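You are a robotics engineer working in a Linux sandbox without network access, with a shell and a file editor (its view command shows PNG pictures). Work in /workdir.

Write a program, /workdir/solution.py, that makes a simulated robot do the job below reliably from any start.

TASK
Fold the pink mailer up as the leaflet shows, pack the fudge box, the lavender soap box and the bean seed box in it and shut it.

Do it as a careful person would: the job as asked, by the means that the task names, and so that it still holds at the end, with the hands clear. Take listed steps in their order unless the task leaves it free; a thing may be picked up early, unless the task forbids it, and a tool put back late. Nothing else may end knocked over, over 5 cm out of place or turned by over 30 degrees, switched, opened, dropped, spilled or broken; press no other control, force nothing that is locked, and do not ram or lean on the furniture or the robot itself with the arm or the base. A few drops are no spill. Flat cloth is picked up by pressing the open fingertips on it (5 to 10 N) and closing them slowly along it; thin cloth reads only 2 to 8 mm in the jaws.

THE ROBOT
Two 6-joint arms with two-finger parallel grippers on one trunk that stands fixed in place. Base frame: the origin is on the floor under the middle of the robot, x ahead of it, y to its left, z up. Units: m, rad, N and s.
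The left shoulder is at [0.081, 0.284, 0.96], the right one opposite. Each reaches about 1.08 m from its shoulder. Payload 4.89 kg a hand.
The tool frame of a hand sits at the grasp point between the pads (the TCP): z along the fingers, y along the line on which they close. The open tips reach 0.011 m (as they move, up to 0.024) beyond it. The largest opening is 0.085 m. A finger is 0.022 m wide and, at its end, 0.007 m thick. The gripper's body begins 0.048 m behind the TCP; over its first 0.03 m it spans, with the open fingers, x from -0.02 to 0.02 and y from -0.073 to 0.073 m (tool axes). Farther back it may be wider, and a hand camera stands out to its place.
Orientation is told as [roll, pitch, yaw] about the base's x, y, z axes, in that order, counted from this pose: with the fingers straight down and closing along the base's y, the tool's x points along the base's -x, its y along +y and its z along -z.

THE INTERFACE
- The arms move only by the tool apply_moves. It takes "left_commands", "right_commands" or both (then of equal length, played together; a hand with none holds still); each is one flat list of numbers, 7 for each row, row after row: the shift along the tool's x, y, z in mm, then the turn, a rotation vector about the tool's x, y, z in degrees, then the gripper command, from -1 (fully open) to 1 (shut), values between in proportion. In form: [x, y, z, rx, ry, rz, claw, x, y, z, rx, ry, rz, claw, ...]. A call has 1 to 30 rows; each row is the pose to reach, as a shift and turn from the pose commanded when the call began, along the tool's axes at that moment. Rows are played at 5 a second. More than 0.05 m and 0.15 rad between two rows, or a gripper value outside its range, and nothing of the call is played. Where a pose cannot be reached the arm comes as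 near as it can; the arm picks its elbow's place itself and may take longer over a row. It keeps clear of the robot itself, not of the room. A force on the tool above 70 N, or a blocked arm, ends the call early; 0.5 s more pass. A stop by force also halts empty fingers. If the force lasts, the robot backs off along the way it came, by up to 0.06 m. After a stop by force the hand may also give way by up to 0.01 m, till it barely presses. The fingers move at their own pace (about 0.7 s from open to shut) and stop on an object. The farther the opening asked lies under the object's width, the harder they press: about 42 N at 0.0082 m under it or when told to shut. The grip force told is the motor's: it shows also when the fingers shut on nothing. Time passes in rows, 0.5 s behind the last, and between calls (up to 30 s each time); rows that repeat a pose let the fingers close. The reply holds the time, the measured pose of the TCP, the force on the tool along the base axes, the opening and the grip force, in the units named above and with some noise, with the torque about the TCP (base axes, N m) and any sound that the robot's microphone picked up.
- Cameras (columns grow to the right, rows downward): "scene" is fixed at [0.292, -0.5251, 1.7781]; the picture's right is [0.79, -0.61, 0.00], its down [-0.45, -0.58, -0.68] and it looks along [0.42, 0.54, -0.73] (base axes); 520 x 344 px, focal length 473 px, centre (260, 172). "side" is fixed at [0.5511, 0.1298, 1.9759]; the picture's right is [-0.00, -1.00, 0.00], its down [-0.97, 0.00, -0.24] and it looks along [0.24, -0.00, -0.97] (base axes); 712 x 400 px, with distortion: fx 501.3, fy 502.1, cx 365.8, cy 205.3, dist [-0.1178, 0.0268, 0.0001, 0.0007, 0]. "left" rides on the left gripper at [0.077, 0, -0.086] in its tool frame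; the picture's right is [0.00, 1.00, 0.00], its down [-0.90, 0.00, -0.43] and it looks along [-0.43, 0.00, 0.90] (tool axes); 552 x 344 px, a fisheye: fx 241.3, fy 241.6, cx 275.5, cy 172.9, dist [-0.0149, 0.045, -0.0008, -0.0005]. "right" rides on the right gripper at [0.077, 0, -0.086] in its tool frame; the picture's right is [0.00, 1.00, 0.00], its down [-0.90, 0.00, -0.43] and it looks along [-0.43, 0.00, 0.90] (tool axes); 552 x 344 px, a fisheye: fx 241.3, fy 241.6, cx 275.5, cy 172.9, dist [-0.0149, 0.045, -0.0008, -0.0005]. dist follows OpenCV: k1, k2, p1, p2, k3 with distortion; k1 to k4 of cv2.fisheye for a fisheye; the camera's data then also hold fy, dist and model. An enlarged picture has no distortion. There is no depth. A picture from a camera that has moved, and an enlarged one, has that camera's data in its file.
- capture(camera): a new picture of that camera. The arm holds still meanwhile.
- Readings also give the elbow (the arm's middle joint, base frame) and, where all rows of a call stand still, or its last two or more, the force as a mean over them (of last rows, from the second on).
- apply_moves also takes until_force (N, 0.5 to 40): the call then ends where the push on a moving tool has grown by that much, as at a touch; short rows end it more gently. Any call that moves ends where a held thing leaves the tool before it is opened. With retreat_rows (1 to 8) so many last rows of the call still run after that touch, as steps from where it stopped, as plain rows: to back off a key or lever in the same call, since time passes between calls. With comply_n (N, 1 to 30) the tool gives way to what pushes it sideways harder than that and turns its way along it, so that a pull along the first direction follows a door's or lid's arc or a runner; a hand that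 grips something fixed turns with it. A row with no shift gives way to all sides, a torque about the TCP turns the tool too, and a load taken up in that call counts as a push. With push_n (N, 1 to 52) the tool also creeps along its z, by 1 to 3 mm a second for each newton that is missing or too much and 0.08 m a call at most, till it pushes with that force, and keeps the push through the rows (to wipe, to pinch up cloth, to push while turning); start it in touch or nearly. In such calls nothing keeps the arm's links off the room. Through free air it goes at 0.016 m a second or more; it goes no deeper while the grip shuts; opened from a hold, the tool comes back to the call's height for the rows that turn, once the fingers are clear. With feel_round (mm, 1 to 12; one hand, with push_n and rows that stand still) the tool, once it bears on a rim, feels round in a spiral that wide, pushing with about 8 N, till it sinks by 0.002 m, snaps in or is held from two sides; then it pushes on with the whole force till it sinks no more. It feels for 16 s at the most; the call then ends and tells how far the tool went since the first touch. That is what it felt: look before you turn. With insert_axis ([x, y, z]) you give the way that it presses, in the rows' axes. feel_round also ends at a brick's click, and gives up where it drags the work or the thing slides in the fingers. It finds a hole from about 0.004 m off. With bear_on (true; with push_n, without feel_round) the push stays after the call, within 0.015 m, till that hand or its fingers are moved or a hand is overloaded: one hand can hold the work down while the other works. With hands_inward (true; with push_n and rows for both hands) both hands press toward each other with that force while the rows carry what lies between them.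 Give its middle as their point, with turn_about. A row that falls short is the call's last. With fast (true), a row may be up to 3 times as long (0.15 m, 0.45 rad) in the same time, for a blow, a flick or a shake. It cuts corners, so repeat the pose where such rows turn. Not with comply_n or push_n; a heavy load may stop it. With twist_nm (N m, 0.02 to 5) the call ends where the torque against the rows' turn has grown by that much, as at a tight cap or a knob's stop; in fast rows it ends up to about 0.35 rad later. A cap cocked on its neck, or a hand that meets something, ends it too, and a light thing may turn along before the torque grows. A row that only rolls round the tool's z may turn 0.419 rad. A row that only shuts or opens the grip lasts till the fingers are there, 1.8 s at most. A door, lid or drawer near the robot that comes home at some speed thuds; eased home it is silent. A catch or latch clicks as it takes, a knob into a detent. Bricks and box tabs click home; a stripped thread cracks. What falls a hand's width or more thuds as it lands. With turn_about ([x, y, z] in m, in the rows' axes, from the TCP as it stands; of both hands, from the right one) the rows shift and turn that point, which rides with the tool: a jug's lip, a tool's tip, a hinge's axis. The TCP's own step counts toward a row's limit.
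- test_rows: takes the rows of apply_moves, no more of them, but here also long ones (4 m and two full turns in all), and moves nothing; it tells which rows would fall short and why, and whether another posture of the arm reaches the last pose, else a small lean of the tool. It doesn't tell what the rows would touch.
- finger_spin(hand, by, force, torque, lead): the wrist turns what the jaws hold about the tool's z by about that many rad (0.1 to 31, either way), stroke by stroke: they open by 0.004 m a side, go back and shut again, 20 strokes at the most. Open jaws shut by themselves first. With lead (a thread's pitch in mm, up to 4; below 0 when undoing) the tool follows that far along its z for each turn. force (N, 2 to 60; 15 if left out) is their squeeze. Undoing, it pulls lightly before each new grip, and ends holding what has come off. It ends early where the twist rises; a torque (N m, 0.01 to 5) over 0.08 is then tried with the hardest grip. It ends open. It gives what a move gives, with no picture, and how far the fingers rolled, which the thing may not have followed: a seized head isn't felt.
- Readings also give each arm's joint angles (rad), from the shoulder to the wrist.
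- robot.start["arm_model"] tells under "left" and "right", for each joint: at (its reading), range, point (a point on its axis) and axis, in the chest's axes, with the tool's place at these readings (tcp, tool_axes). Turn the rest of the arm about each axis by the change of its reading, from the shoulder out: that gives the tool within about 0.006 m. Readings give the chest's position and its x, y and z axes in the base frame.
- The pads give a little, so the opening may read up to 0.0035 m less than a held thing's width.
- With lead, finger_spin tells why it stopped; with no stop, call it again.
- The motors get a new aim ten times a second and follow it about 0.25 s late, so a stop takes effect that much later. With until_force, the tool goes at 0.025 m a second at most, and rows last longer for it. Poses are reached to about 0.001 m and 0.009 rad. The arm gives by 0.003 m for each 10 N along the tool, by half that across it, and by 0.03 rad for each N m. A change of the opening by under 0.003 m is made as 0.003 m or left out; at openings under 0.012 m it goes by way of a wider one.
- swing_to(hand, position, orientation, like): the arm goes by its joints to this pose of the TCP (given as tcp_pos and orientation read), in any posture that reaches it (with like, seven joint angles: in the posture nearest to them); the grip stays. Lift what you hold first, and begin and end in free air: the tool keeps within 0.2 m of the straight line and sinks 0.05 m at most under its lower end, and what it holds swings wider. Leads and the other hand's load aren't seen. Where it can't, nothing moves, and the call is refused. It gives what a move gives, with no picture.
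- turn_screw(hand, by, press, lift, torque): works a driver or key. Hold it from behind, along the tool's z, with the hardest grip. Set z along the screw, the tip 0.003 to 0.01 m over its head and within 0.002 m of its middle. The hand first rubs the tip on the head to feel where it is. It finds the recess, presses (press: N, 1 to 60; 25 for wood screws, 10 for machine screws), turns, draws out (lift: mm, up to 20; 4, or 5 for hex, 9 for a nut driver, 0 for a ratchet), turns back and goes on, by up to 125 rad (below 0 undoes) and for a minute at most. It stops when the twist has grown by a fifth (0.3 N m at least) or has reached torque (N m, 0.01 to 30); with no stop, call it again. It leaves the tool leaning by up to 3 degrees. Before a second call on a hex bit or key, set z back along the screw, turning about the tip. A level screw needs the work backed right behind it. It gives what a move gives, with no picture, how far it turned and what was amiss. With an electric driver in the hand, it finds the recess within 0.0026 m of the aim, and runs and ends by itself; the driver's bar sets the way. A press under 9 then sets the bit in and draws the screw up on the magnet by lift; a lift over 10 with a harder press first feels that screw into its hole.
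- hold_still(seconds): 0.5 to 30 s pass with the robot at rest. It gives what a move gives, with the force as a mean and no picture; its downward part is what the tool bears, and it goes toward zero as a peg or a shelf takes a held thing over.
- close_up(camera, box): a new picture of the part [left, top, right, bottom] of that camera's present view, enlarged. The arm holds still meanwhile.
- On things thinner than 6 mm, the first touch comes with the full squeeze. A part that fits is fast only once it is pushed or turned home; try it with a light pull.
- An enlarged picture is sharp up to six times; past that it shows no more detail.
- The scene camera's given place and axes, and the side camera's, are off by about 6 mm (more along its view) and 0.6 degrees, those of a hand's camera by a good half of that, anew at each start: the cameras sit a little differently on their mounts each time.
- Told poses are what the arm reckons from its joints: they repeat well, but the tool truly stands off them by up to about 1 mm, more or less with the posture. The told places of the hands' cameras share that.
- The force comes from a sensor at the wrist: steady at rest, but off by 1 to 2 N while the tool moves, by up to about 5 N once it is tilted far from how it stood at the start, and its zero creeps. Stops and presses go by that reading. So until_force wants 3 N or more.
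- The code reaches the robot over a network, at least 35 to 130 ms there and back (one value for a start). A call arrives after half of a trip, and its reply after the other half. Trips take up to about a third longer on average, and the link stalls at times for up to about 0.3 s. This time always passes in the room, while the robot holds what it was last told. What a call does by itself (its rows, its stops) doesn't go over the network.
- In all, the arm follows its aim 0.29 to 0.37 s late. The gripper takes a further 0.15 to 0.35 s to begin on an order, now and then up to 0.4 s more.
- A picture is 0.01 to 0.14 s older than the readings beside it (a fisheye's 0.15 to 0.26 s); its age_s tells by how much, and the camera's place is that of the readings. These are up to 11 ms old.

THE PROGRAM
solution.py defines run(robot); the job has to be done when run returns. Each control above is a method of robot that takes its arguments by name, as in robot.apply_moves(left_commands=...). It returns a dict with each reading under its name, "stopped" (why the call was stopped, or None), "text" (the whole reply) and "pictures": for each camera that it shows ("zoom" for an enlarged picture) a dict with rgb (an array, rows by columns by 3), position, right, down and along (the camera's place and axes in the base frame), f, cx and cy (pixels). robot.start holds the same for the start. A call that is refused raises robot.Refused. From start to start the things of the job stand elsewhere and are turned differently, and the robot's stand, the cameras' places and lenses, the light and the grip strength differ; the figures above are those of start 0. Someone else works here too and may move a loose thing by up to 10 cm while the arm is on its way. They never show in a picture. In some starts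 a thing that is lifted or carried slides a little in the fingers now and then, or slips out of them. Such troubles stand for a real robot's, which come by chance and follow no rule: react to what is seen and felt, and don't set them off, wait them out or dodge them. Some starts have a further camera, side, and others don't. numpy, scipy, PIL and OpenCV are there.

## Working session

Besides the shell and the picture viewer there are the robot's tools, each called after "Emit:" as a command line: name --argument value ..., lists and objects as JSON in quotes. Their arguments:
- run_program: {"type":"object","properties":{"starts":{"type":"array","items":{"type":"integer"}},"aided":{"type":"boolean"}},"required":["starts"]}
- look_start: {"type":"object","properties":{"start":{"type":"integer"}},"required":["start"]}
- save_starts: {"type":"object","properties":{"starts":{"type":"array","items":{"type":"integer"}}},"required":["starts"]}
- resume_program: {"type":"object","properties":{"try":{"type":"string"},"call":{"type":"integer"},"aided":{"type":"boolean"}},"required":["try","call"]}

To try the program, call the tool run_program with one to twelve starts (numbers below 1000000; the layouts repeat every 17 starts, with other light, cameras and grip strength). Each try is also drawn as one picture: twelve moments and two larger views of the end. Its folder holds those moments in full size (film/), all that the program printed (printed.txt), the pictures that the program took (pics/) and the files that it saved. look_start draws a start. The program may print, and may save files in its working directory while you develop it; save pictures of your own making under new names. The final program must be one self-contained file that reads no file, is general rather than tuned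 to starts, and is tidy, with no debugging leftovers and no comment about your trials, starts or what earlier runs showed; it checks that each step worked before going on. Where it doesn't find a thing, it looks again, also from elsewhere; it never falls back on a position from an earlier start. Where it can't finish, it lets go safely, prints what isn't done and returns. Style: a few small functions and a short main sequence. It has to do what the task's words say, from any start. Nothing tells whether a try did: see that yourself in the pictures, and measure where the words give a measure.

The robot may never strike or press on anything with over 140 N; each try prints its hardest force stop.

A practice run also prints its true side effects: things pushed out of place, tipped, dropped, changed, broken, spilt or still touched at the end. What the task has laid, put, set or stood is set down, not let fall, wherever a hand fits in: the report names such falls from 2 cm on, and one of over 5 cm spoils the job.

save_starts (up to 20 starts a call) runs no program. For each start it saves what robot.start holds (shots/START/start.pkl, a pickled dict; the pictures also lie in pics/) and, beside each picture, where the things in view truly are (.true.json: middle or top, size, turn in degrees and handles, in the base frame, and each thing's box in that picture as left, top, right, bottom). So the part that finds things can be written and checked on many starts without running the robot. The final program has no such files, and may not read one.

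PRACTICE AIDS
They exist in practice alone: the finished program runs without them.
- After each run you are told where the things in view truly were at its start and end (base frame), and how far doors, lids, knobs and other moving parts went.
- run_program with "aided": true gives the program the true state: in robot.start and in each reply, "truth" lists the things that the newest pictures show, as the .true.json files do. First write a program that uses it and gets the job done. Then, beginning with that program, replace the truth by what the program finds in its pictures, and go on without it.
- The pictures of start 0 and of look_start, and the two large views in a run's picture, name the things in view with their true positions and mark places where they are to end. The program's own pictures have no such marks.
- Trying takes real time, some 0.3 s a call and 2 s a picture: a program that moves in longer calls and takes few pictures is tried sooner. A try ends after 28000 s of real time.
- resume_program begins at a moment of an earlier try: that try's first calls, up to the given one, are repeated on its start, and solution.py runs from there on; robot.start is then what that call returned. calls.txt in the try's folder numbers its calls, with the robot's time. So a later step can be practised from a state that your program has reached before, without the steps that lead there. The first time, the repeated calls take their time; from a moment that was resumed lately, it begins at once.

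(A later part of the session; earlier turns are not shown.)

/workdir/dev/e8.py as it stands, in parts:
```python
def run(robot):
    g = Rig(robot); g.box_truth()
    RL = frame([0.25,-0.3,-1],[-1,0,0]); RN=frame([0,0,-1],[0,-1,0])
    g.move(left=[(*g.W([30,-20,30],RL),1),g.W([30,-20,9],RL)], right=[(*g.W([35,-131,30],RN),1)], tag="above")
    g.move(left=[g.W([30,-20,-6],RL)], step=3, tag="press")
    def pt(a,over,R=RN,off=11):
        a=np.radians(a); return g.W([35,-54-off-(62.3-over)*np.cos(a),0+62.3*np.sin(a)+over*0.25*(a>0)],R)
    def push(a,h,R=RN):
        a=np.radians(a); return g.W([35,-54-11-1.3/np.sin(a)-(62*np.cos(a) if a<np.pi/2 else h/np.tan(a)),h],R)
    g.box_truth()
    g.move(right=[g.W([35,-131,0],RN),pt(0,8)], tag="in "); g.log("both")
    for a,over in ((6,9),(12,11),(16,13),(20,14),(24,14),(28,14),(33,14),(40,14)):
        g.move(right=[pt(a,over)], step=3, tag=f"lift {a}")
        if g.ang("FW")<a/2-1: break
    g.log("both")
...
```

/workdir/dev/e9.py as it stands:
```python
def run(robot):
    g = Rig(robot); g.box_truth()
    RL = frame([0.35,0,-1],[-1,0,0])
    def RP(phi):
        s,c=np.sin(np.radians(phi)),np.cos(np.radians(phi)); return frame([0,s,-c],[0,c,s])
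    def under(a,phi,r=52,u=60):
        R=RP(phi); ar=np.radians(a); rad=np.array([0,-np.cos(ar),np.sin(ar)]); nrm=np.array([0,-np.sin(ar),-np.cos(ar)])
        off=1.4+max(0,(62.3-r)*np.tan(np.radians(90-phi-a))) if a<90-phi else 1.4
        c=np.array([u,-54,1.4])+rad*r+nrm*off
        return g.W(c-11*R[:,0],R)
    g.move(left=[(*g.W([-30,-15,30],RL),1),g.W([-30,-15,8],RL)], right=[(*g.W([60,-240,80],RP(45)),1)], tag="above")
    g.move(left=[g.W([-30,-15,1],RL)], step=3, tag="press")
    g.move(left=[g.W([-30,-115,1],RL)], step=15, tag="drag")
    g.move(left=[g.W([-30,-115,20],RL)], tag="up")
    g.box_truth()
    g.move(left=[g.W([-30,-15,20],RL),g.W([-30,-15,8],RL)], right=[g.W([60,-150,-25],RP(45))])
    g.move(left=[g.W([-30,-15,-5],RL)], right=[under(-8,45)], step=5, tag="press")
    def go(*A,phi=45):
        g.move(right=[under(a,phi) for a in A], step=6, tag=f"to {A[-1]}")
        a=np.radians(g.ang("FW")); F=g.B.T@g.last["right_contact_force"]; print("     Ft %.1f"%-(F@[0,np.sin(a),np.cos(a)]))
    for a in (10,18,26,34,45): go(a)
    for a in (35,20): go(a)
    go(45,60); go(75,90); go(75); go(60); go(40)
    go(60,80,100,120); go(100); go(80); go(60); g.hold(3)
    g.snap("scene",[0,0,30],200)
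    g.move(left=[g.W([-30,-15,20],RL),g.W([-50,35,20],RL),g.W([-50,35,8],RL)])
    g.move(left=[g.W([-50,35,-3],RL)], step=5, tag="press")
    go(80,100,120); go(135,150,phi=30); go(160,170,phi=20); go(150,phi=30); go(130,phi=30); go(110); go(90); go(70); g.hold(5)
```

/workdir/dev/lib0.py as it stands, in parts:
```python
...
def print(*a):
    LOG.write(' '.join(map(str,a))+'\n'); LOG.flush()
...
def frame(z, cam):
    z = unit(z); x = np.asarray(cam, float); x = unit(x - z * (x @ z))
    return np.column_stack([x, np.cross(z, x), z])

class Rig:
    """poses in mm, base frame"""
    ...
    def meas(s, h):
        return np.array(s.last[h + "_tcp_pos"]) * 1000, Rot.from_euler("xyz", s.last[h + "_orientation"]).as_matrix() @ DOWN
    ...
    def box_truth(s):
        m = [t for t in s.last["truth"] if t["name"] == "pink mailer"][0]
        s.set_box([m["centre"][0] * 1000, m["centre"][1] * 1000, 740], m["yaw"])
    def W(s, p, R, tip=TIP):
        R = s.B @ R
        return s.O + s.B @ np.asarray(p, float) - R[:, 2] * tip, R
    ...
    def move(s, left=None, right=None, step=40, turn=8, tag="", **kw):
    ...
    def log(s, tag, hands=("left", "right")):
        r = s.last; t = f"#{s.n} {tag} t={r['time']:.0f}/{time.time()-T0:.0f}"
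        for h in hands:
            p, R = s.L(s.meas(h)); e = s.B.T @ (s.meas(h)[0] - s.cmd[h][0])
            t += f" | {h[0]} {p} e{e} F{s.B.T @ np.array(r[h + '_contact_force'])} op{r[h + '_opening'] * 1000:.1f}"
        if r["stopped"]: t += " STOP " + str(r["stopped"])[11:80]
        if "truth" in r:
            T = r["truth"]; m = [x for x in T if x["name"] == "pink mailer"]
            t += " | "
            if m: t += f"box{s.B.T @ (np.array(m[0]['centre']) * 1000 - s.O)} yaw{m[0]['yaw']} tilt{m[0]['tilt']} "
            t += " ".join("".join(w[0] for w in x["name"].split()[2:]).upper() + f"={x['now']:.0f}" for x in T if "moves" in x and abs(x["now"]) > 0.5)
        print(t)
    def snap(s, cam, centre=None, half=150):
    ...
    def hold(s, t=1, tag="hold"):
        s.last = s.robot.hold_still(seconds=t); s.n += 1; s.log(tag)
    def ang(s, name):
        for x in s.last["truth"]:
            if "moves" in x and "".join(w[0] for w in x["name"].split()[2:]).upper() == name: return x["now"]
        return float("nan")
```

```bash
/workdir/dev/last 200 | sed 's/op0.0//g; s/yaw/y/'
```

```text
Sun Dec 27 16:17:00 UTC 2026
runs/012_start10
#1 above t=6/6 | l [-30.2 -14.7   7.7] e[-0.2  0.4 -0.3] F[-0.6 -0.6  0.4]  | r [  96.5 -228.3  105. ] e[40.2 12.5 25.3] F[ 0.6 -2.  -0.1] op6.3 | box[0. 0. 1.] y-87.0 tilt0 
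#2 press t=7/10 | l [-30.5 -14.7   7.1] e[-0.5  0.4  6. ] F[-1.5 -4.  12.6]  | box[0. 0. 1.] y-87.0 tilt0 
#3 drag t=10/17 | l [ -30.  -111.5    7. ] e[-0.1  3.1  5.9] F[-1.8  5.7 11.8]  | box[  2.9 -60.2   2. ] y-82.0 tilt0 
#4 up t=10/19 | l [ -30.2 -114.9   19.4] e[-0.2  0.1 -0.6] F[-0.7 -0.4 -0.3]  | box[  2.8 -61.2   2. ] y-82.0 tilt0 
#5  t=12/20 | l [-30.  -14.3   7.7] e[-0.   0.6 -0.4] F[-1.  -0.5  0.1]  | r [ 100.2 -135.9    2.1] e[44.  15.1 27.6] F[ 0.8 -1.8  0.1]  | box[0. 0. 2.] y-82.0 tilt0 
#6 press t=14/27 | l [-31.4 -11.9   6.4] e[-1.4  2.7 11.4] F[-4.9  1.7 23.2]  | r [  91.1 -112.1    2.8] e[34.4  0.4 32.2] F[ 16.3 -40.2  16.8]  | box[-1.6  3.2  1. ] y-81.0 tilt0 
#7 to 10 t=16/33 | r [  83.6 -103.2   19.8] e[27.3 12.3 26.2] F[ 0.7 -2.2 -0.9]  | box[-1.6  3.2  1. ] y-81.0 tilt0 
     Ft 0.9
#8 to 18 t=17/36 | r [  81.7 -103.1   29.1] e[25.3 11.1 26.3] F[ 0.6 -1.7 -0.9]  | box[-1.6  3.2  1. ] y-81.0 tilt0 
     Ft 0.9
#9 to 26 t=18/40 | r [  79.4 -100.5   37.2] e[23.1 11.2 25.8] F[ 0.7 -2.3 -0.9]  | box[-1.6  3.2  1. ] y-81.0 tilt0 
     Ft 0.9
#10 to 34 t=19/43 | r [ 76.3 -97.   45.1] e[20.  10.7 25.8] F[ 0.5 -2.1 -0.2]  | box[-1.6  3.2  1. ] y-81.0 tilt0 
     Ft 0.2
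#11 to 45 t=20/47 | r [ 72.7 -90.   54. ] e[16.4 10.5 25.1] F[ 0.7 -1.9 -0.6]  | box[-1.6  3.2  1. ] y-81.0 tilt0 
     Ft 0.6
#12 to 35 t=22/50 | r [ 76.4 -95.9  45.9] e[20.1 11.3 25.6] F[ 0.5 -2.3 -0.2]  | box[-1.6  3.2  1. ] y-81.0 tilt0 
     Ft 0.2
#13 to 20 t=23/54 | r [  81.1 -101.9   31. ] e[24.8 11.8 26. ] F[ 0.7 -1.9 -0.1]  | box[-1.6  3.2  1. ] y-81.0 tilt0 
     Ft 0.1
#14 to 60 t=26/61 | r [ 67.7 -80.7  62.2] e[11.3  9.3 24.8] F[ 0.6 -1.8 -0.6]  | box[-1.6  3.2  1. ] y-81.0 tilt0 
     Ft 0.6
#15 to 90 t=28/66 | r [ 56.5 -56.9  68.4] e[ 0.1  7.3 23.3] F[ 0.4 -2.6 -0.4]  | box[-1.6  3.2  1. ] y-81.0 tilt0 
     Ft 0.4
#16 to 75 t=29/69 | r [ 61.8 -69.5  67.2] e[ 5.5  8.  24.2] F[ 0.2 -1.1 -0.1]  | box[-1.6  3.2  1. ] y-81.0 tilt0 
     Ft 0.1
#17 to 60 t=30/73 | r [ 67.7 -80.1  62.3] e[11.4  9.9 24.9] F[ 0.1 -1.8 -0.1]  | box[-1.6  3.2  1. ] y-81.0 tilt0 
     Ft 0.1
#18 to 40 t=32/76 | r [ 74.5 -93.6  50.7] e[18.2 10.4 25.9] F[ 0.1 -1.8 -0.3]  | box[-1.6  3.2  1. ] y-81.0 tilt0 
     Ft 0.3
#19 to 120 t=36/85 | r [ 47.7 -32.2  61.6] e[-8.6  5.7 22.8] F[ 0.5 -2.4  0.1]  | box[-1.6  3.2  1. ] y-81.0 tilt0 
     Ft -0.1
#20 to 100 t=37/89 | r [ 53.  -48.4  67.6] e[-3.3  6.7 23.1] F[-0.  -1.6 -1. ]  | box[-1.6  3.2  1. ] y-81.0 tilt0 
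     Ft 1.0
#21 to 80 t=39/92 | r [ 60.2 -65.   68. ] e[ 3.9  8.2 23.9] F[ 0.5 -1.6 -0.2]  | box[-1.6  3.2  1. ] y-81.0 tilt0 
     Ft 0.2
#22 to 60 t=40/96 | r [ 67.5 -80.3  62.3] e[11.2  9.6 24.9] F[ 0.2 -1.7 -0.6]  | box[-1.6  3.2  1. ] y-81.0 tilt0 
     Ft 0.6
#23 hold t=44/103 | l [-31.1 -11.6   6.5] e[-1.1  3.1 11.4] F[-4.7  0.5 24.9]  | r [ 67.5 -80.3  62.2] e[11.2  9.6 24.8] F[ 0.1 -1.4 -0.5]  | box[-1.6  3.2  1. ] y-81.0 tilt0 
#25  t=46/106 | l [-50.1  35.7   8.3] e[-0.1  0.7  0.3] F[-0.3 -0.2  0. ]  | box[-1.6  3.2  1. ] y-81.0 tilt0 
#26 press t=47/108 | l [-49.9  35.6   6.9] e[0.  0.5 9.8] F[-2.7 -6.3 20.9]  | box[-1.6  3.2  1. ] y-81.0 tilt0 
#27 to 120 t=50/116 | r [ 47.8 -32.5  61.5] e[-8.5  5.4 22.7] F[ 0.  -2.1  0.3]  | box[-1.6  3.2  1. ] y-81.0 tilt0 
     Ft -0.3
#28 to 150 t=52/121 | r [ 44.  -15.3  44.2] e[-14.8   4.3  21.3] F[-0.  -1.6  0.1]  | box[-1.6  3.2  1. ] y-81.0 tilt0 
     Ft -0.1
#29 to 170 t=54/124 | r [ 44.2 -10.5  29.7] e[-16.1   3.1  21.7] F[ 0.2 -0.7 -0.1]  | box[-1.6  3.2  1. ] y-81.0 tilt0 
     Ft 0.1
#30 to 150 t=55/127 | r [ 44.1 -15.7  44.3] e[-14.7   4.1  21.5] F[ 0.5 -1.1 -0.4]  | box[-1.6  3.2  1. ] y-81.0 tilt0 
     Ft 0.4
#31 to 130 t=57/130 | r [ 46.5 -27.1  58.7] e[-12.4   4.7  22.4] F[ 0.2 -1.3 -0.4]  | box[-1.6  3.2  1. ] y-81.0 tilt0 
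     Ft 0.4
#32 to 110 t=58/134 | r [ 50.4 -40.   64.9] e[-5.9  6.3 22.6] F[-0.1 -2.1 -0.8]  | box[-1.6  3.2  1. ] y-81.0 tilt0 
     Ft 0.8
#33 to 90 t=60/138 | r [ 56.6 -56.9  68.5] e[ 0.4  7.3 23.5] F[ 0.2 -1.3 -0.6]  | box[-1.6  3.2  1. ] y-81.0 tilt0 
     Ft 0.6
#34 to 70 t=62/141 | r [ 63.9 -73.1  65.6] e[ 7.7  8.8 24.2] F[-0.5 -1.2 -0.4]  | box[-1.6  3.2  1. ] y-81.0 tilt0 
     Ft 0.4
#35 hold t=67/153 | l [-49.8  36.1   6.9] e[0.2 1.  9.8] F[-1.7 -5.  21. ]  | r [ 63.9 -73.2  65.5] e[ 7.6  8.7 24.1] F[ 0.3 -1.6 -0.5]  | box[-1.6  3.2  1. ] y-81.0 tilt0 
031_zoom.png 
```

```bash
cd /workdir/dev; python3 - <<'E'
s=open('e9.py').read()
s=s.replace("return frame([0,s,-c],[0,c,s])","return frame([0,s,-c],[0,-c,-s])").replace("c-11*R[:,0]","c+11*R[:,0]")
a=s.index('    g.move(left=[(*g.W([-30,-15,30]'); b=s.index('    g.box_truth()\n    g.move(left=[g.W([-30,-15,20],RL),g.W([-30,-15,8],RL)], right')
s=s[:a]+'''    RN=frame([0,0,-1],[0,-1,0])
    g.move(left=[(*g.W([-195,70,30],RN),1),g.W([-195,70,1],RN)], right=[(*g.W([195,70,30],RN),1),g.W([195,70,1],RN)], tag="above")
    g.move(left=[g.W([-195,-35,1],RN),g.W([-195,-30,1],RN)], right=[g.W([195,-35,1],RN),g.W([195,-30,1],RN)], step=12, tag="push")
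    g.move(left=[g.W([-195,-30,40],RN)], right=[g.W([195,-30,40],RN),g.W([60,-260,40],RP(45))], tag="up")
'''+s[b:]
s=s.replace('''%-(F@[0,np.sin(a),np.cos(a)]))''','''%-(F@[0,np.sin(a),np.cos(a)]))
        if np.linalg.norm(g.meas("right")[0]-g.cmd["right"][0])>15 or g.ang("FW")<1: raise Stop''').replace("def run(robot)","def main(robot)")
open('e9.py','w').write(s)
open('lib0.py','a').write('''
class Stop(Exception): pass
def run(robot):
    try: main(robot)
    except Stop as e: print("STOPPED", e)
''')
s=open('lib0.py').read()
s=s.replace(''' op{r[h + '_opening'] * 1000:.1f}"''','''" + (f" op{r[h + '_opening'] * 1000:.1f}" if r[h + '_opening'] > 0.0003 else "")''')
open('lib0.py','w').write(s)
E
./mk lib0.py e9.py
```

```text
(no output)
```

Emit:
run_program --starts '[10]' --aided true

```text
start 10: the program ran to its end; ended at 68 s after 34 calls; force stops 0; side effects: gift mailer is still touched; picture: runs/013_start10/film.png
truly, at the start (base frame, m): pink mailer middle [0.731, 0.028, 0.741], turned -87.0 degrees; fudge box middle [0.695, 0.374, 0.749], turned 166.0 degrees; pink mailer inside top [0.735, 0.028, 0.743], turned -87.0 degrees; lavender soap box middle [0.653, -0.233, 0.749], turned 126.0 degrees; bean seed box middle [0.785, -0.421, 0.749], turned -78.0 degrees; pink mailer left inner wall middle [0.721, 0.227, 0.741], turned to 0.0 degrees (shut 90.0, open 0.0); pink mailer left front ear middle [0.641, 0.142, 0.741], turned to -0.0 degrees (shut 90.0, open 0.0); pink mailer left wall top middle [0.722, 0.192, 0.741], turned to 0.0 degrees (shut 90.0, open 0.0); pink mailer left outer wall middle [0.724, 0.158, 0.741], turned to -0.0 degrees (shut 90.0, open 0.0); pink mailer left back ear middle [0.809, 0.151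, 0.741], turned to 0.0 degrees (shut 90.0, open 0.0); pink mailer front wall middle [0.646, 0.023, 0.741], turned to 0.0 degrees (shut 90.0, open 0.0); pink mailer right inner wall middle [0.742, -0.171, 0.741], turned to 0.0 degrees (shut 90.0, open 0.0); pink mailer right front ear middle [0.654, -0.095, 0.741], turned to -0.0 degrees (shut 90.0, open 0.0); pink mailer right wall top middle [0.74, -0.137, 0.741], turned to 0.0 degrees (shut 90.0, open 0.0); pink mailer right outer wall middle [0.738, -0.102, 0.741], turned to -0.0 degrees (shut 90.0, open 0.0); pink mailer back wall middle [0.817, 0.032, 0.741], turned to -0.0 degrees (shut 90.0, open 0.0)
truly, at the end (base frame, m): pink mailer middle [0.672, 0.034, 0.741], turned -66.0 degrees; fudge box middle [0.695, 0.374, 0.749], turned 166.0 degrees; pink mailer inside top [0.676, 0.035, 0.743], turned -66.0 degrees; lavender soap box middle [0.644, -0.239, 0.749], turned 146.0 degrees; bean seed box middle [0.785, -0.421, 0.749], turned -78.0 degrees; pink mailer front wall middle [0.597, -0.001, 0.753], turned to 22.0 degrees (shut 90.0, open 0.0); pink mailer back wall middle [0.75, 0.069, 0.742], turned to 0.0 degrees (shut 90.0, open 0.0); pink mailer left outer wall middle [0.619, 0.152, 0.742], turned to 0.3 degrees (shut 90.0, open 0.0); pink mailer left back ear middle [0.7, 0.177, 0.742], turned to 0.4 degrees (shut 90.0, open 0.0); pink mailer left wall top middle [0.604, 0.184, 0.742], turned to -0.1 degrees (shut 90.0, open 0.0); pink mailer left front ear middle [0.549, 0.108, 0.753], turned to 0.0 degrees (shut 90.0, open 0.0); pink mailer right front ear middle [0.647, -0.108, 0.753], turned to 0.0 degrees (shut 90.0, open 0.0); pink mailer left inner wall middle [0.59, 0.215, 0.742], turned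 to -0.0 degrees (shut 90.0, open 0.0); pink mailer lid middle [0.827, 0.104, 0.742], turned to -0.1 degrees (shut 90.0, open 0.0); pink mailer left lid wing middle [0.781, 0.204, 0.742], turned to 0.0 degrees (shut 90.0, open 0.0); pink mailer right back ear middle [0.798, -0.04, 0.742], turned to 0.4 degrees (shut 90.0, open 0.0)
truly, parts that move: pink mailer left inner wall turns from 90 (shut) to 0 (open) degrees: 0 at the start, 0 to 0 on the way, -0 at the end; pink mailer left front ear turns from 90 (shut) to 0 (open) degrees: -0 at the start, -0 to -0 on the way, 0 at the end; pink mailer left wall top turns from 90 (shut) to 0 (open) degrees: 0 at the start, -0.1 to 0 on the way, -0.1 at the end; pink mailer left outer wall turns from 90 (shut) to 0 (open) degrees: -0 at the start, -0 to 0.3 on the way, 0.3 at the end; pink mailer left back ear turns from 90 (shut) to 0 (open) degrees: 0 at the start, 0 to 0.4 on the way, 0.4 at the end; pink mailer front wall turns from 90 (shut) to 0 (open) degrees: 0 at the start, 0 to 84.6 on the way, 22 at the end; pink mailer right inner wall turns from 90 (shut) to 0 (open) degrees: 0 at the start, 0 to 0 on the way, 0 at the end; pink mailer right front ear turns from 90 (shut) to 0 (open) degrees: -0 at the start, -0 to -0 on the way, 0 at the end
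```

```bash
/workdir/dev/last 200 | sed 's/yaw/y/'
```

```text
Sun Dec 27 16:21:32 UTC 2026
runs/013_start10
#1 above t=3/4 | l [-195.2   70.3    1.2] e[-0.3  0.2  0.2] F[0.1 0.1 0.3] | r [194.3  69.9   1. ] e[-0.6 -0.2  0. ] F[-0.3 -0.3  0.2] | box[0. 0. 1.] y-87.0 tilt0 
#2 push t=6/11 | l [-194.8  -29.9    1.2] e[ 0.2 -0.   0.2] F[ 0.1 -0.1 -0.1] | r [194.5 -30.    1. ] e[-0.4 -0.1  0. ] F[-0.2 -0.3  0.2] | box[ -0.9 -93.1   2. ] y-87.0 tilt0 
#3 up t=8/16 | l [-195.   -30.1   39.8] e[-0.  -0.1 -0.2] F[-0.2 -0.1 -0.4] | r [  60.1 -260.6   40.5] e[ 0.2 -0.7  0.4] F[ 0.9 -1.8 -0.3] | box[ -0.9 -93.1   2. ] y-87.0 tilt0 
#4  t=12/21 | l [-29.5 -15.2   8.5] e[ 0.6 -0.2  0.5] F[-0.8 -0.6  0.4] | r [  60.1 -150.1  -25.1] e[ 0.1 -0.1 -0.2] F[ 0.9 -2.   0.1] | box[0. 0. 2.] y-87.0 tilt0 
#5 press t=14/27 | l [-29.6 -15.1   6.7] e[ 0.4 -0.2 11.6] F[-2.5 -7.6 27.4] | r [  59.7 -111.9  -28. ] e[-0.3 -0.8  0.5] F[ 0.8 -2.7 -0.7] | box[0. 0. 1.] y-87.0 tilt0 
#6 to 10 t=16/31 | r [  59.6 -115.2   -6. ] e[-0.3 -0.7 -0.1] F[ 0.1 -3.3 -3.6] | box[0. 0. 1.] y-87.0 tilt0 FW=9
     Ft 4.1
#7 to 18 t=17/34 | r [  59.8 -114.     3.1] e[-0.2 -0.8 -0.2] F[ 1.7 -3.3 -4.3] | box[0. 0. 1.] y-87.0 tilt0 FW=17
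     Ft 5.1
#8 to 26 t=18/37 | r [  59.9 -111.8   11.8] e[-0.1 -1.2 -0.1] F[ 1.7 -3.1 -5.4] | box[0. 0. 1.] y-87.0 tilt0 FW=25
     Ft 6.2
#9 to 34 t=19/40 | r [  60.1 -107.9   19.3] e[ 0.1 -1.1 -0.5] F[ 2.3 -4.  -4.3] | box[0. 0. 1.] y-87.0 tilt0 FW=32
     Ft 5.8
#10 to 45 t=21/42 | r [  59.8 -100.4   29.3] e[-0.2 -0.9 -0.1] F[ 1.3 -4.  -4.6] | box[0. 0. 1.] y-87.0 tilt0 FW=44
     Ft 6.1
#11 to 35 t=22/45 | r [  60.  -107.4   21.4] e[-0.  -1.2  0.6] F[ 2.  -3.5 -2. ] | box[0. 0. 1.] y-87.0 tilt0 FW=34
     Ft 3.6
#12 to 20 t=23/48 | r [  59.8 -113.2    6.3] e[-0.1 -0.5  0.7] F[ 0.8 -2.2 -0.5] | box[0.1 1.  1. ] y-87.0 tilt0 FW=20
     Ft 1.2
#13 to 60 t=26/54 | r [ 59.6 -90.1  37.6] e[-0.3 -1.  -0.3] F[ 1.  -4.5 -5.3] | box[0.1 1.  1. ] y-87.0 tilt0 FW=57
     Ft 6.6
#14 to 90 t=28/60 | r [ 59.8 -64.9  46.7] e[-0.2 -1.7  1.1] F[ 2.2 -8.8 -2.5] | box[0.2 3.  1. ] y-85.0 tilt0 FW=83
     Ft 9.1
#15 to 75 t=29/64 | r [ 59.9 -77.5  43.9] e[-0.1 -0.9  0.3] F[ 1.3 -3.3 -0.7] | box[0.2 3.  1. ] y-85.0 tilt0 FW=69
     Ft 3.3
#16 to 60 t=30/69 | r [ 59.7 -90.   38. ] e[-0.2 -1.  -0. ] F[-0.  -2.5 -0.6] | box[0.2 3.  1. ] y-85.0 tilt0 FW=54
     Ft 2.4
#17 to 40 t=32/73 | r [  60.2 -103.2   26. ] e[ 0.3 -0.2  0.6] F[ 0.8 -2.  -0.5] | box[0.2 3.  1. ] y-85.0 tilt0 FW=40
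     Ft 1.7
#18 to 120 t=36/85 | r [ 60.  -40.1  41.4] e[-0.  -3.2  2. ] F[  3.7 -11.9   3.2] | box[-6.2 15.3  1. ] y-76.0 tilt0 FW=85
     Ft 11.6
#19 to 100 t=37/91 | r [ 59.6 -55.   45.3] e[-0.4 -0.9  0.3] F[ 1.7 -2.7 -2.1] | box[-6.2 15.3  1. ] y-76.0 tilt0 FW=70
     Ft 3.2
#20 to 80 t=39/95 | r [ 59.5 -72.8  45.4] e[-0.4 -0.7  0.7] F[ 0.4 -2.1 -0.1] | box[-6.2 15.3  1. ] y-76.0 tilt0 FW=54
     Ft 1.8
#21 to 60 t=41/99 | r [ 59.8 -89.2  38. ] e[-0.2 -0.2 -0. ] F[ 0.9 -2.  -0.4] | box[-6.2 15.3  1. ] y-76.0 tilt0 FW=45
     Ft 1.7
#22 hold t=44/107 | l [-31.   -9.8   6.3] e[-1.   4.8 11.3] F[-4.2  4.8 23.1] | r [ 59.6 -89.1  38.4] e[-0.4 -0.1  0.4] F[ 0.8 -1.9 -0.4] | box[-6.2 15.3  1. ] y-76.0 tilt0 FW=45
#24  t=46/111 | l [-50.5  35.3   8.4] e[-0.5  0.3  0.3] F[-0.9 -0.2  0.6] | box[-5.3 13.3  2. ] y-76.0 tilt0 FW=45
#25 press t=47/114 | l [-50.   35.1   6.6] e[-0.   0.1  9.5] F[-2.3 -6.8 22.1] | box[-5.3 13.3  1. ] y-76.0 tilt0 FW=45
#26 to 120 t=50/123 | r [ 59.2 -37.1  39.7] e[-0.8 -0.1  0.4] F[ 0.8 -1.7 -0.6] | box[-8.2 35.5  1. ] y-66.0 tilt0 FW=31 ROW=1
     Ft 1.4
#27 to 150 t=53/128 | r [ 59.8 -19.8  23.7] e[-0.2 -0.6  0.6] F[-0.1 -2.2  1.3] | box[-8.2 35.5  1. ] y-66.0 tilt0 FW=25 ROW=1
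     Ft -0.3
#28 to 170 t=54/132 | r [ 59.5 -14.9   9.7] e[-0.5 -1.5  1.7] F[-0.3 -2.9  3.8] | box[-8.2 35.5  1. ] y-66.0 tilt0 FW=6 ROW=1
     Ft -3.5
#29 to 150 t=56/136 | r [ 60.  -19.9  23.5] e[ 0.  -0.7  0.4] F[ 0.2 -1.4 -1. ] | box[-8.2 35.5  1. ] y-66.0 tilt0 FW=22 ROW=1
     Ft 1.5
#30 to 130 t=57/140 | r [ 59.4 -31.8  37.3] e[-0.6 -0.6  0.7] F[ 0.8 -0.9 -1.2] | box[-8.2 35.5  1. ] y-66.0 tilt0 FW=22 ROW=1
     Ft 1.5
#31 to 110 t=59/144 | r [ 59.8 -45.7  43.6] e[-0.2 -0.4  0.6] F[ 0.7 -1.4 -0.9] | box[-8.2 35.5  1. ] y-66.0 tilt0 FW=22 ROW=1
     Ft 1.4
#32 to 90 t=60/147 | r [ 59.5 -63.7  45.8] e[-0.4 -0.6  0.1] F[ 0.4 -1.6 -0.7] | box[-8.2 35.5  1. ] y-66.0 tilt0 FW=22
     Ft 1.3
#33 to 70 t=62/151 | r [ 59.5 -81.2  42.1] e[-0.5 -0.4  0. ] F[ 0.6 -1.7 -0.3] | box[-8.2 35.5  1. ] y-66.0 tilt0 FW=22
     Ft 0.9
#34 hold t=68/165 | l [-51.9  38.6   6.7] e[-1.9  3.3  9.7] F[-6.3  1.2 20.1] | r [ 59.6 -81.2  42.1] e[-0.4 -0.4  0. ] F[ 0.6 -1.6 -0.4] | box[-8.2 34.5  1. ] y-66.0 tilt0 FW=22
030_zoom.png 
```

```bash
cd /workdir/dev; cat > e10.py <<'E'
def main(robot):
    g = Rig(robot); g.box_truth()
    def RP(phi):
        s,c=np.sin(np.radians(phi)),np.cos(np.radians(phi)); return frame([0,s,-c],[0,-c,-s])
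    RL=frame([0,-0.4,-1],[0,-1,0]); RL=frame([0,-0.2,-1],[0,-1,0])
    RL=frame([0,-0.3,-1],[-0.02,1,0])
    def under(a,phi,r=54,u=20):
        R=RP(phi); ar=np.radians(a); rad=np.array([0,-np.cos(ar),np.sin(ar)]); nrm=np.array([0,-np.sin(ar),-np.cos(ar)])
        off=1.4+max(0,(62.3-r)*np.tan(np.radians(90-phi-a))) if a<90-phi else 1.4
        c=np.array([u,-54,1.4])+rad*r+nrm*off
        return g.W(c+11*R[:,0],R)
    RL=frame([0.35,0,-1],[-1,0,0])
    g.move(left=[(*g.W([0,-15,40],RL),1),g.W([0,-15,8],RL)], right=[g.W([20,-150,-25],RP(45))])
    g.move(left=[g.W([0,-15,-5],RL)], right=[under(-8,45)], step=5, tag="press")
    def go(*A,phi=45):
        g.move(right=[under(a,phi) for a in A], step=8, tag=f"to {A[-1]}")
        a=np.radians(g.ang("FW")); F=g.B.T@g.last["right_contact_force"]-[0.8,-1.9,-0.3]; print("     Ft %.1f"%-(F@[0,np.sin(a),np.cos(a)]))
        if np.linalg.norm(g.meas("right")[0]-g.cmd["right"][0])>15 or g.ang("FW")<1: raise Stop
    go(10,30,50,70,90); g.box_truth(); go(105); go(85,60,40); g.box_truth()
    RO=frame([0,0,-1],[0,-1,0])
    g.move(left=[g.W([0,-15,30],RL),(*g.W([0,43,30],RO,11),-1),g.W([0,43,5],RO,11)], right=[g.W([20,-160,40],RP(45))])
    g.move(left=[g.W([0,43,-7],RO,11)], step=5, tag="press")
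    g.box_truth()
    go(45,60,80,100,115,130,phi=55); g.box_truth(); go(110,90,70,55,phi=55); g.hold(2); g.box_truth()
    go(80,100,120,135,150,phi=55); go(130,110,90,70,phi=55); g.hold(2); g.box_truth()
    go(90,110,130,150,165,175,phi=55); go(150,130,110,90,70,phi=55); g.hold(10)
    g.snap("side",[0,0,30],200)
E
./mk lib0.py e10.py; cat ../runs/013_start10/calls.txt | head -5
```

```text
1 3.0 s apply_moves
2 5.8 s apply_moves
3 8.5 s apply_moves
4 11.9 s apply_moves
5 14.3 s apply_moves
```

Emit:
resume_program --try "013_start10" --call 3 --aided true

```text
start 10: the program crashed; ended at 65 s after 16 calls; force stops 1, the hardest at 70 N; side effects: gift mailer is still touched; picture: runs/014_start10/film.png
truly, at the start (base frame, m): pink mailer middle [0.731, 0.028, 0.741], turned -87.0 degrees; fudge box middle [0.695, 0.374, 0.749], turned 166.0 degrees; pink mailer inside top [0.735, 0.028, 0.743], turned -87.0 degrees; lavender soap box middle [0.653, -0.233, 0.749], turned 126.0 degrees; bean seed box middle [0.785, -0.421, 0.749], turned -78.0 degrees; pink mailer left inner wall middle [0.721, 0.227, 0.741], turned to 0.0 degrees (shut 90.0, open 0.0); pink mailer left front ear middle [0.641, 0.142, 0.741], turned to -0.0 degrees (shut 90.0, open 0.0); pink mailer left wall top middle [0.722, 0.192, 0.741], turned to 0.0 degrees (shut 90.0, open 0.0); pink mailer left outer wall middle [0.724, 0.158, 0.741], turned to -0.0 degrees (shut 90.0, open 0.0); pink mailer left back ear middle [0.809, 0.151, 0.741], turned to 0.0 degrees (shut 90.0, open 0.0); pink mailer front wall middle [0.646, 0.023, 0.741], turned to 0.0 degrees (shut 90.0, open 0.0); pink mailer right inner wall middle [0.742, -0.171, 0.741], turned to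 0.0 degrees (shut 90.0, open 0.0); pink mailer right front ear middle [0.654, -0.095, 0.741], turned to -0.0 degrees (shut 90.0, open 0.0); pink mailer right wall top middle [0.74, -0.137, 0.741], turned to 0.0 degrees (shut 90.0, open 0.0); pink mailer right outer wall middle [0.738, -0.102, 0.741], turned to -0.0 degrees (shut 90.0, open 0.0); pink mailer back wall middle [0.817, 0.032, 0.741], turned to -0.0 degrees (shut 90.0, open 0.0)
truly, at the end (base frame, m): pink mailer middle [0.666, 0.038, 0.741], turned -75.0 degrees; fudge box middle [0.695, 0.374, 0.749], turned 166.0 degrees; pink mailer inside top [0.67, 0.039, 0.743], turned -75.0 degrees; lavender soap box middle [0.644, -0.239, 0.749], turned 146.0 degrees; bean seed box middle [0.785, -0.421, 0.749], turned -78.0 degrees; pink mailer back wall middle [0.749, 0.06, 0.742], turned to 0.1 degrees (shut 90.0, open 0.0); pink mailer front wall middle [0.61, 0.024, 0.773], turned to 83.7 degrees (shut 90.0, open 0.0); pink mailer right front ear middle [0.626, -0.09, 0.77], turned to -35.7 degrees (shut 90.0, open 0.0); pink mailer right back ear middle [0.778, -0.055, 0.742], turned to 0.4 degrees (shut 90.0, open 0.0); pink mailer left back ear middle [0.717, 0.174, 0.742], turned to 0.6 degrees (shut 90.0, open 0.0); pink mailer right outer wall middle [0.699, -0.088, 0.742], turned to 0.2 degrees (shut 90.0, open 0.0); pink mailer lid middle [0.83, 0.081, 0.742], turned to -0.2 degrees (shut 90.0, open 0.0); pink mailer left outer wall middle [0.633, 0.164, 0.742], turned to 0.3 degrees (shut 90.0, open 0.0); pink mailer left front ear middle [0.568, 0.131, 0.77], turned to -35.7 degrees (shut 90.0, open 0.0); pink mailer right wall top middle [0.708, -0.121, 0.742], turned to -0.1 degrees (shut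 90.0, open 0.0); pink mailer left wall top middle [0.624, 0.198, 0.742], turned to -0.1 degrees (shut 90.0, open 0.0)
truly, parts that move: pink mailer left inner wall turns from 90 (shut) to 0 (open) degrees: 0 at the start, 0 to 0 on the way, 0 at the end; pink mailer left front ear turns from 90 (shut) to 0 (open) degrees: -0 at the start, -67.3 to -0 on the way, -35.7 at the end; pink mailer left wall top turns from 90 (shut) to 0 (open) degrees: 0 at the start, -0.1 to 0 on the way, -0.1 at the end; pink mailer left outer wall turns from 90 (shut) to 0 (open) degrees: -0 at the start, -0 to 0.5 on the way, 0.3 at the end; pink mailer left back ear turns from 90 (shut) to 0 (open) degrees: 0 at the start, 0 to 0.7 on the way, 0.6 at the end; pink mailer front wall turns from 90 (shut) to 0 (open) degrees: 0 at the start, 0 to 156.5 on the way, 83.7 at the end; pink mailer right inner wall turns from 90 (shut) to 0 (open) degrees: 0 at the start, 0 to 0 on the way, 0 at the end; pink mailer right front ear turns from 90 (shut) to 0 (open) degrees: -0 at the start, -67.3 to -0 on the way, -35.7 at the end
Traceback (most recent call last):
  File "solution.py", line 113, in run
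    try: main(robot)
         ~~~~^^^^^^^
  File "solution.py", line 141, in main
    g.snap("side",[0,0,30],200)
    ~~~~~~^^^^^^^^^^^^^^^^^^^^^
  File "solution.py", line 96, in snap
    c = s.robot.start["pictures"].get(cam) or s.pics[cam]
                                              ^^^^^^
AttributeError: 'Rig' object has no attribute 'pics'
```

```bash
/workdir/dev/last 200 | sed 's/yaw/y/'
```

```text
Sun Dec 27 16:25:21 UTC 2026
runs/014_start10
#1  t=12/21 | l [ -0.9 -15.5   8.1] e[-0.9 -0.4  0.1] F[-0.4 -0.1  0.4] | r [  20.1 -149.8  -25.4] e[ 0.2  0.2 -0.5] F[ 1.5 -2.2 -0.3] | box[0. 0. 2.] y-87.0 tilt0 
#2 press t=14/27 | l [ -0.9 -15.4   6.6] e[-0.9 -0.4 11.5] F[-3.2 -7.7 27. ] | r [  19.9 -113.5  -26.2] e[-0.  -0.  -0.1] F[ 0.9 -2.7 -0.6] | box[0. 0. 1.] y-87.0 tilt0 
#3 to 90 t=18/38 | r [ 20.4 -66.   47.4] e[ 0.4 -2.7 -0.1] F[  3.2 -11.1  -4.5] | box[0.2 3.  1. ] y-86.0 tilt0 FW=83
     Ft 9.6
#4 to 105 t=20/43 | r [ 20.1 -54.2  47. ] e[ 0.1 -4.9  1. ] F[  3.1 -19.9  -1.3] | box[-9.1 13.7  1. ] y-76.0 tilt0 FW=81
     Ft 17.9
#5 to 40 t=22/50 | r [  20.5 -104.    26.9] e[0.4 0.6 0.2] F[ 1.  -2.  -0.3] | box[-9.1 13.7  1. ] y-76.0 tilt0 FW=42
     Ft 0.0
#6  t=26/56 | l [-0.  42.2 -8.1] e[ 0.1 -0.9 -0.1] F[-0.1 -0.2  0.3] op85.1 | r [  20.1 -159.5   39.8] e[-0.   0.5 -0.2] F[-0.2 -2.2 -1.2] | box[-0.2 -1.   2. ] y-76.0 tilt0 FW=42
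#7 press t=27/59 | l [ 0.6 42.6 -9.9] e[ 0.6 -0.5 10.1] F[-1.8 -4.9 20.6] op85.5 | box[0. 0. 1.] y-76.0 tilt0 FW=42
#8 to 130 t=32/71 | r [ 20.5 -28.2  35.5] e[ 0.4 -1.4  1. ] F[ 1.6 -8.6  1.6] | box[0. 0. 1.] y-76.0 tilt0 FW=130
     Ft 6.4
#9 to 55 t=35/78 | r [ 20.1 -92.6  35.5] e[ 0.1 -0.1 -0.2] F[ 0.3 -1.8 -0.1] | box[0. 0. 1.] y-76.0 tilt0 FW=66
     Ft -0.2
#10 hold t=38/82 | l [ 0.5 43.3 -9.9] e[ 0.5  0.2 10.1] F[-1.4 -3.1 20.3] op85.5 | r [ 20.3 -92.6  35.3] e[ 0.2 -0.1 -0.4] F[ 0.4 -1.8  0. ] | box[0. 0. 1.] y-76.0 tilt0 FW=66
#11 to 150 t=41/90 | r [ 19.9 -20.1  29.2] e[-0.2 -5.9  8.6] F[  2.2 -20.6  19.2] | box[-0.2  3.2  1. ] y-76.0 tilt0 FW=145 RFE=-20 LFE=-20
     Ft 26.7
#12 to 70 t=44/97 | r [ 20.  -80.4  41.8] e[-0.1 -0.2 -0.7] F[ 0.  -1.5 -0.5] | box[-0.2  3.2  1. ] y-76.0 tilt0 FW=75 RFE=-9 LFE=-9
     Ft -0.4
#13 hold t=47/102 | l [  0.4  45.2 -10.1] e[0.5 1.9 9.9] F[-0.7  1.8 19.1] op85.8 | r [ 20.  -80.4  41.7] e[-0.1 -0.2 -0.8] F[ 0.2 -1.3 -0.3] | box[-0.2  3.2  1. ] y-76.0 tilt0 FW=75 RFE=-9 LFE=-9
#14 to 175 t=51/111 | r [ 19.1 -12.4  24.1] e[0. 0. 0.] F[ 0.  -1.   7.4] STOP row 16 (left hand): the force on the tool passed its limit at 70 N (t | box[-1.   8.5  1. ] y-75.0 tilt0 FW=156 RFE=-67
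     Ft 6.7
#15 to 70 t=54/120 | r [ 20.8 -81.5  39.8] e[ 0.9 -1.3 -2.7] F[ 0.1 -2.1 -0.4] | box[-0.7  9.5  1. ] y-75.0 tilt0 FW=84 RFE=-36 LBE=1 LFE=-36
     Ft 0.2
#16 hold t=65/137 | l [ 0.4 43.7 -9.3] e[ 0.2  3.5 10.7] F[-0.6 -1.3  4.7] op85.1 | r [ 20.9 -81.4  39.6] e[ 1.  -1.2 -2.9] F[ 0.3 -1.9 -0.1] | box[-0.7  9.5  1. ] y-75.0 tilt0 FW=84 RFE=-36 LBE=1 Lls: cannot access 'runs/014_start10/pics': No such file or directory
```

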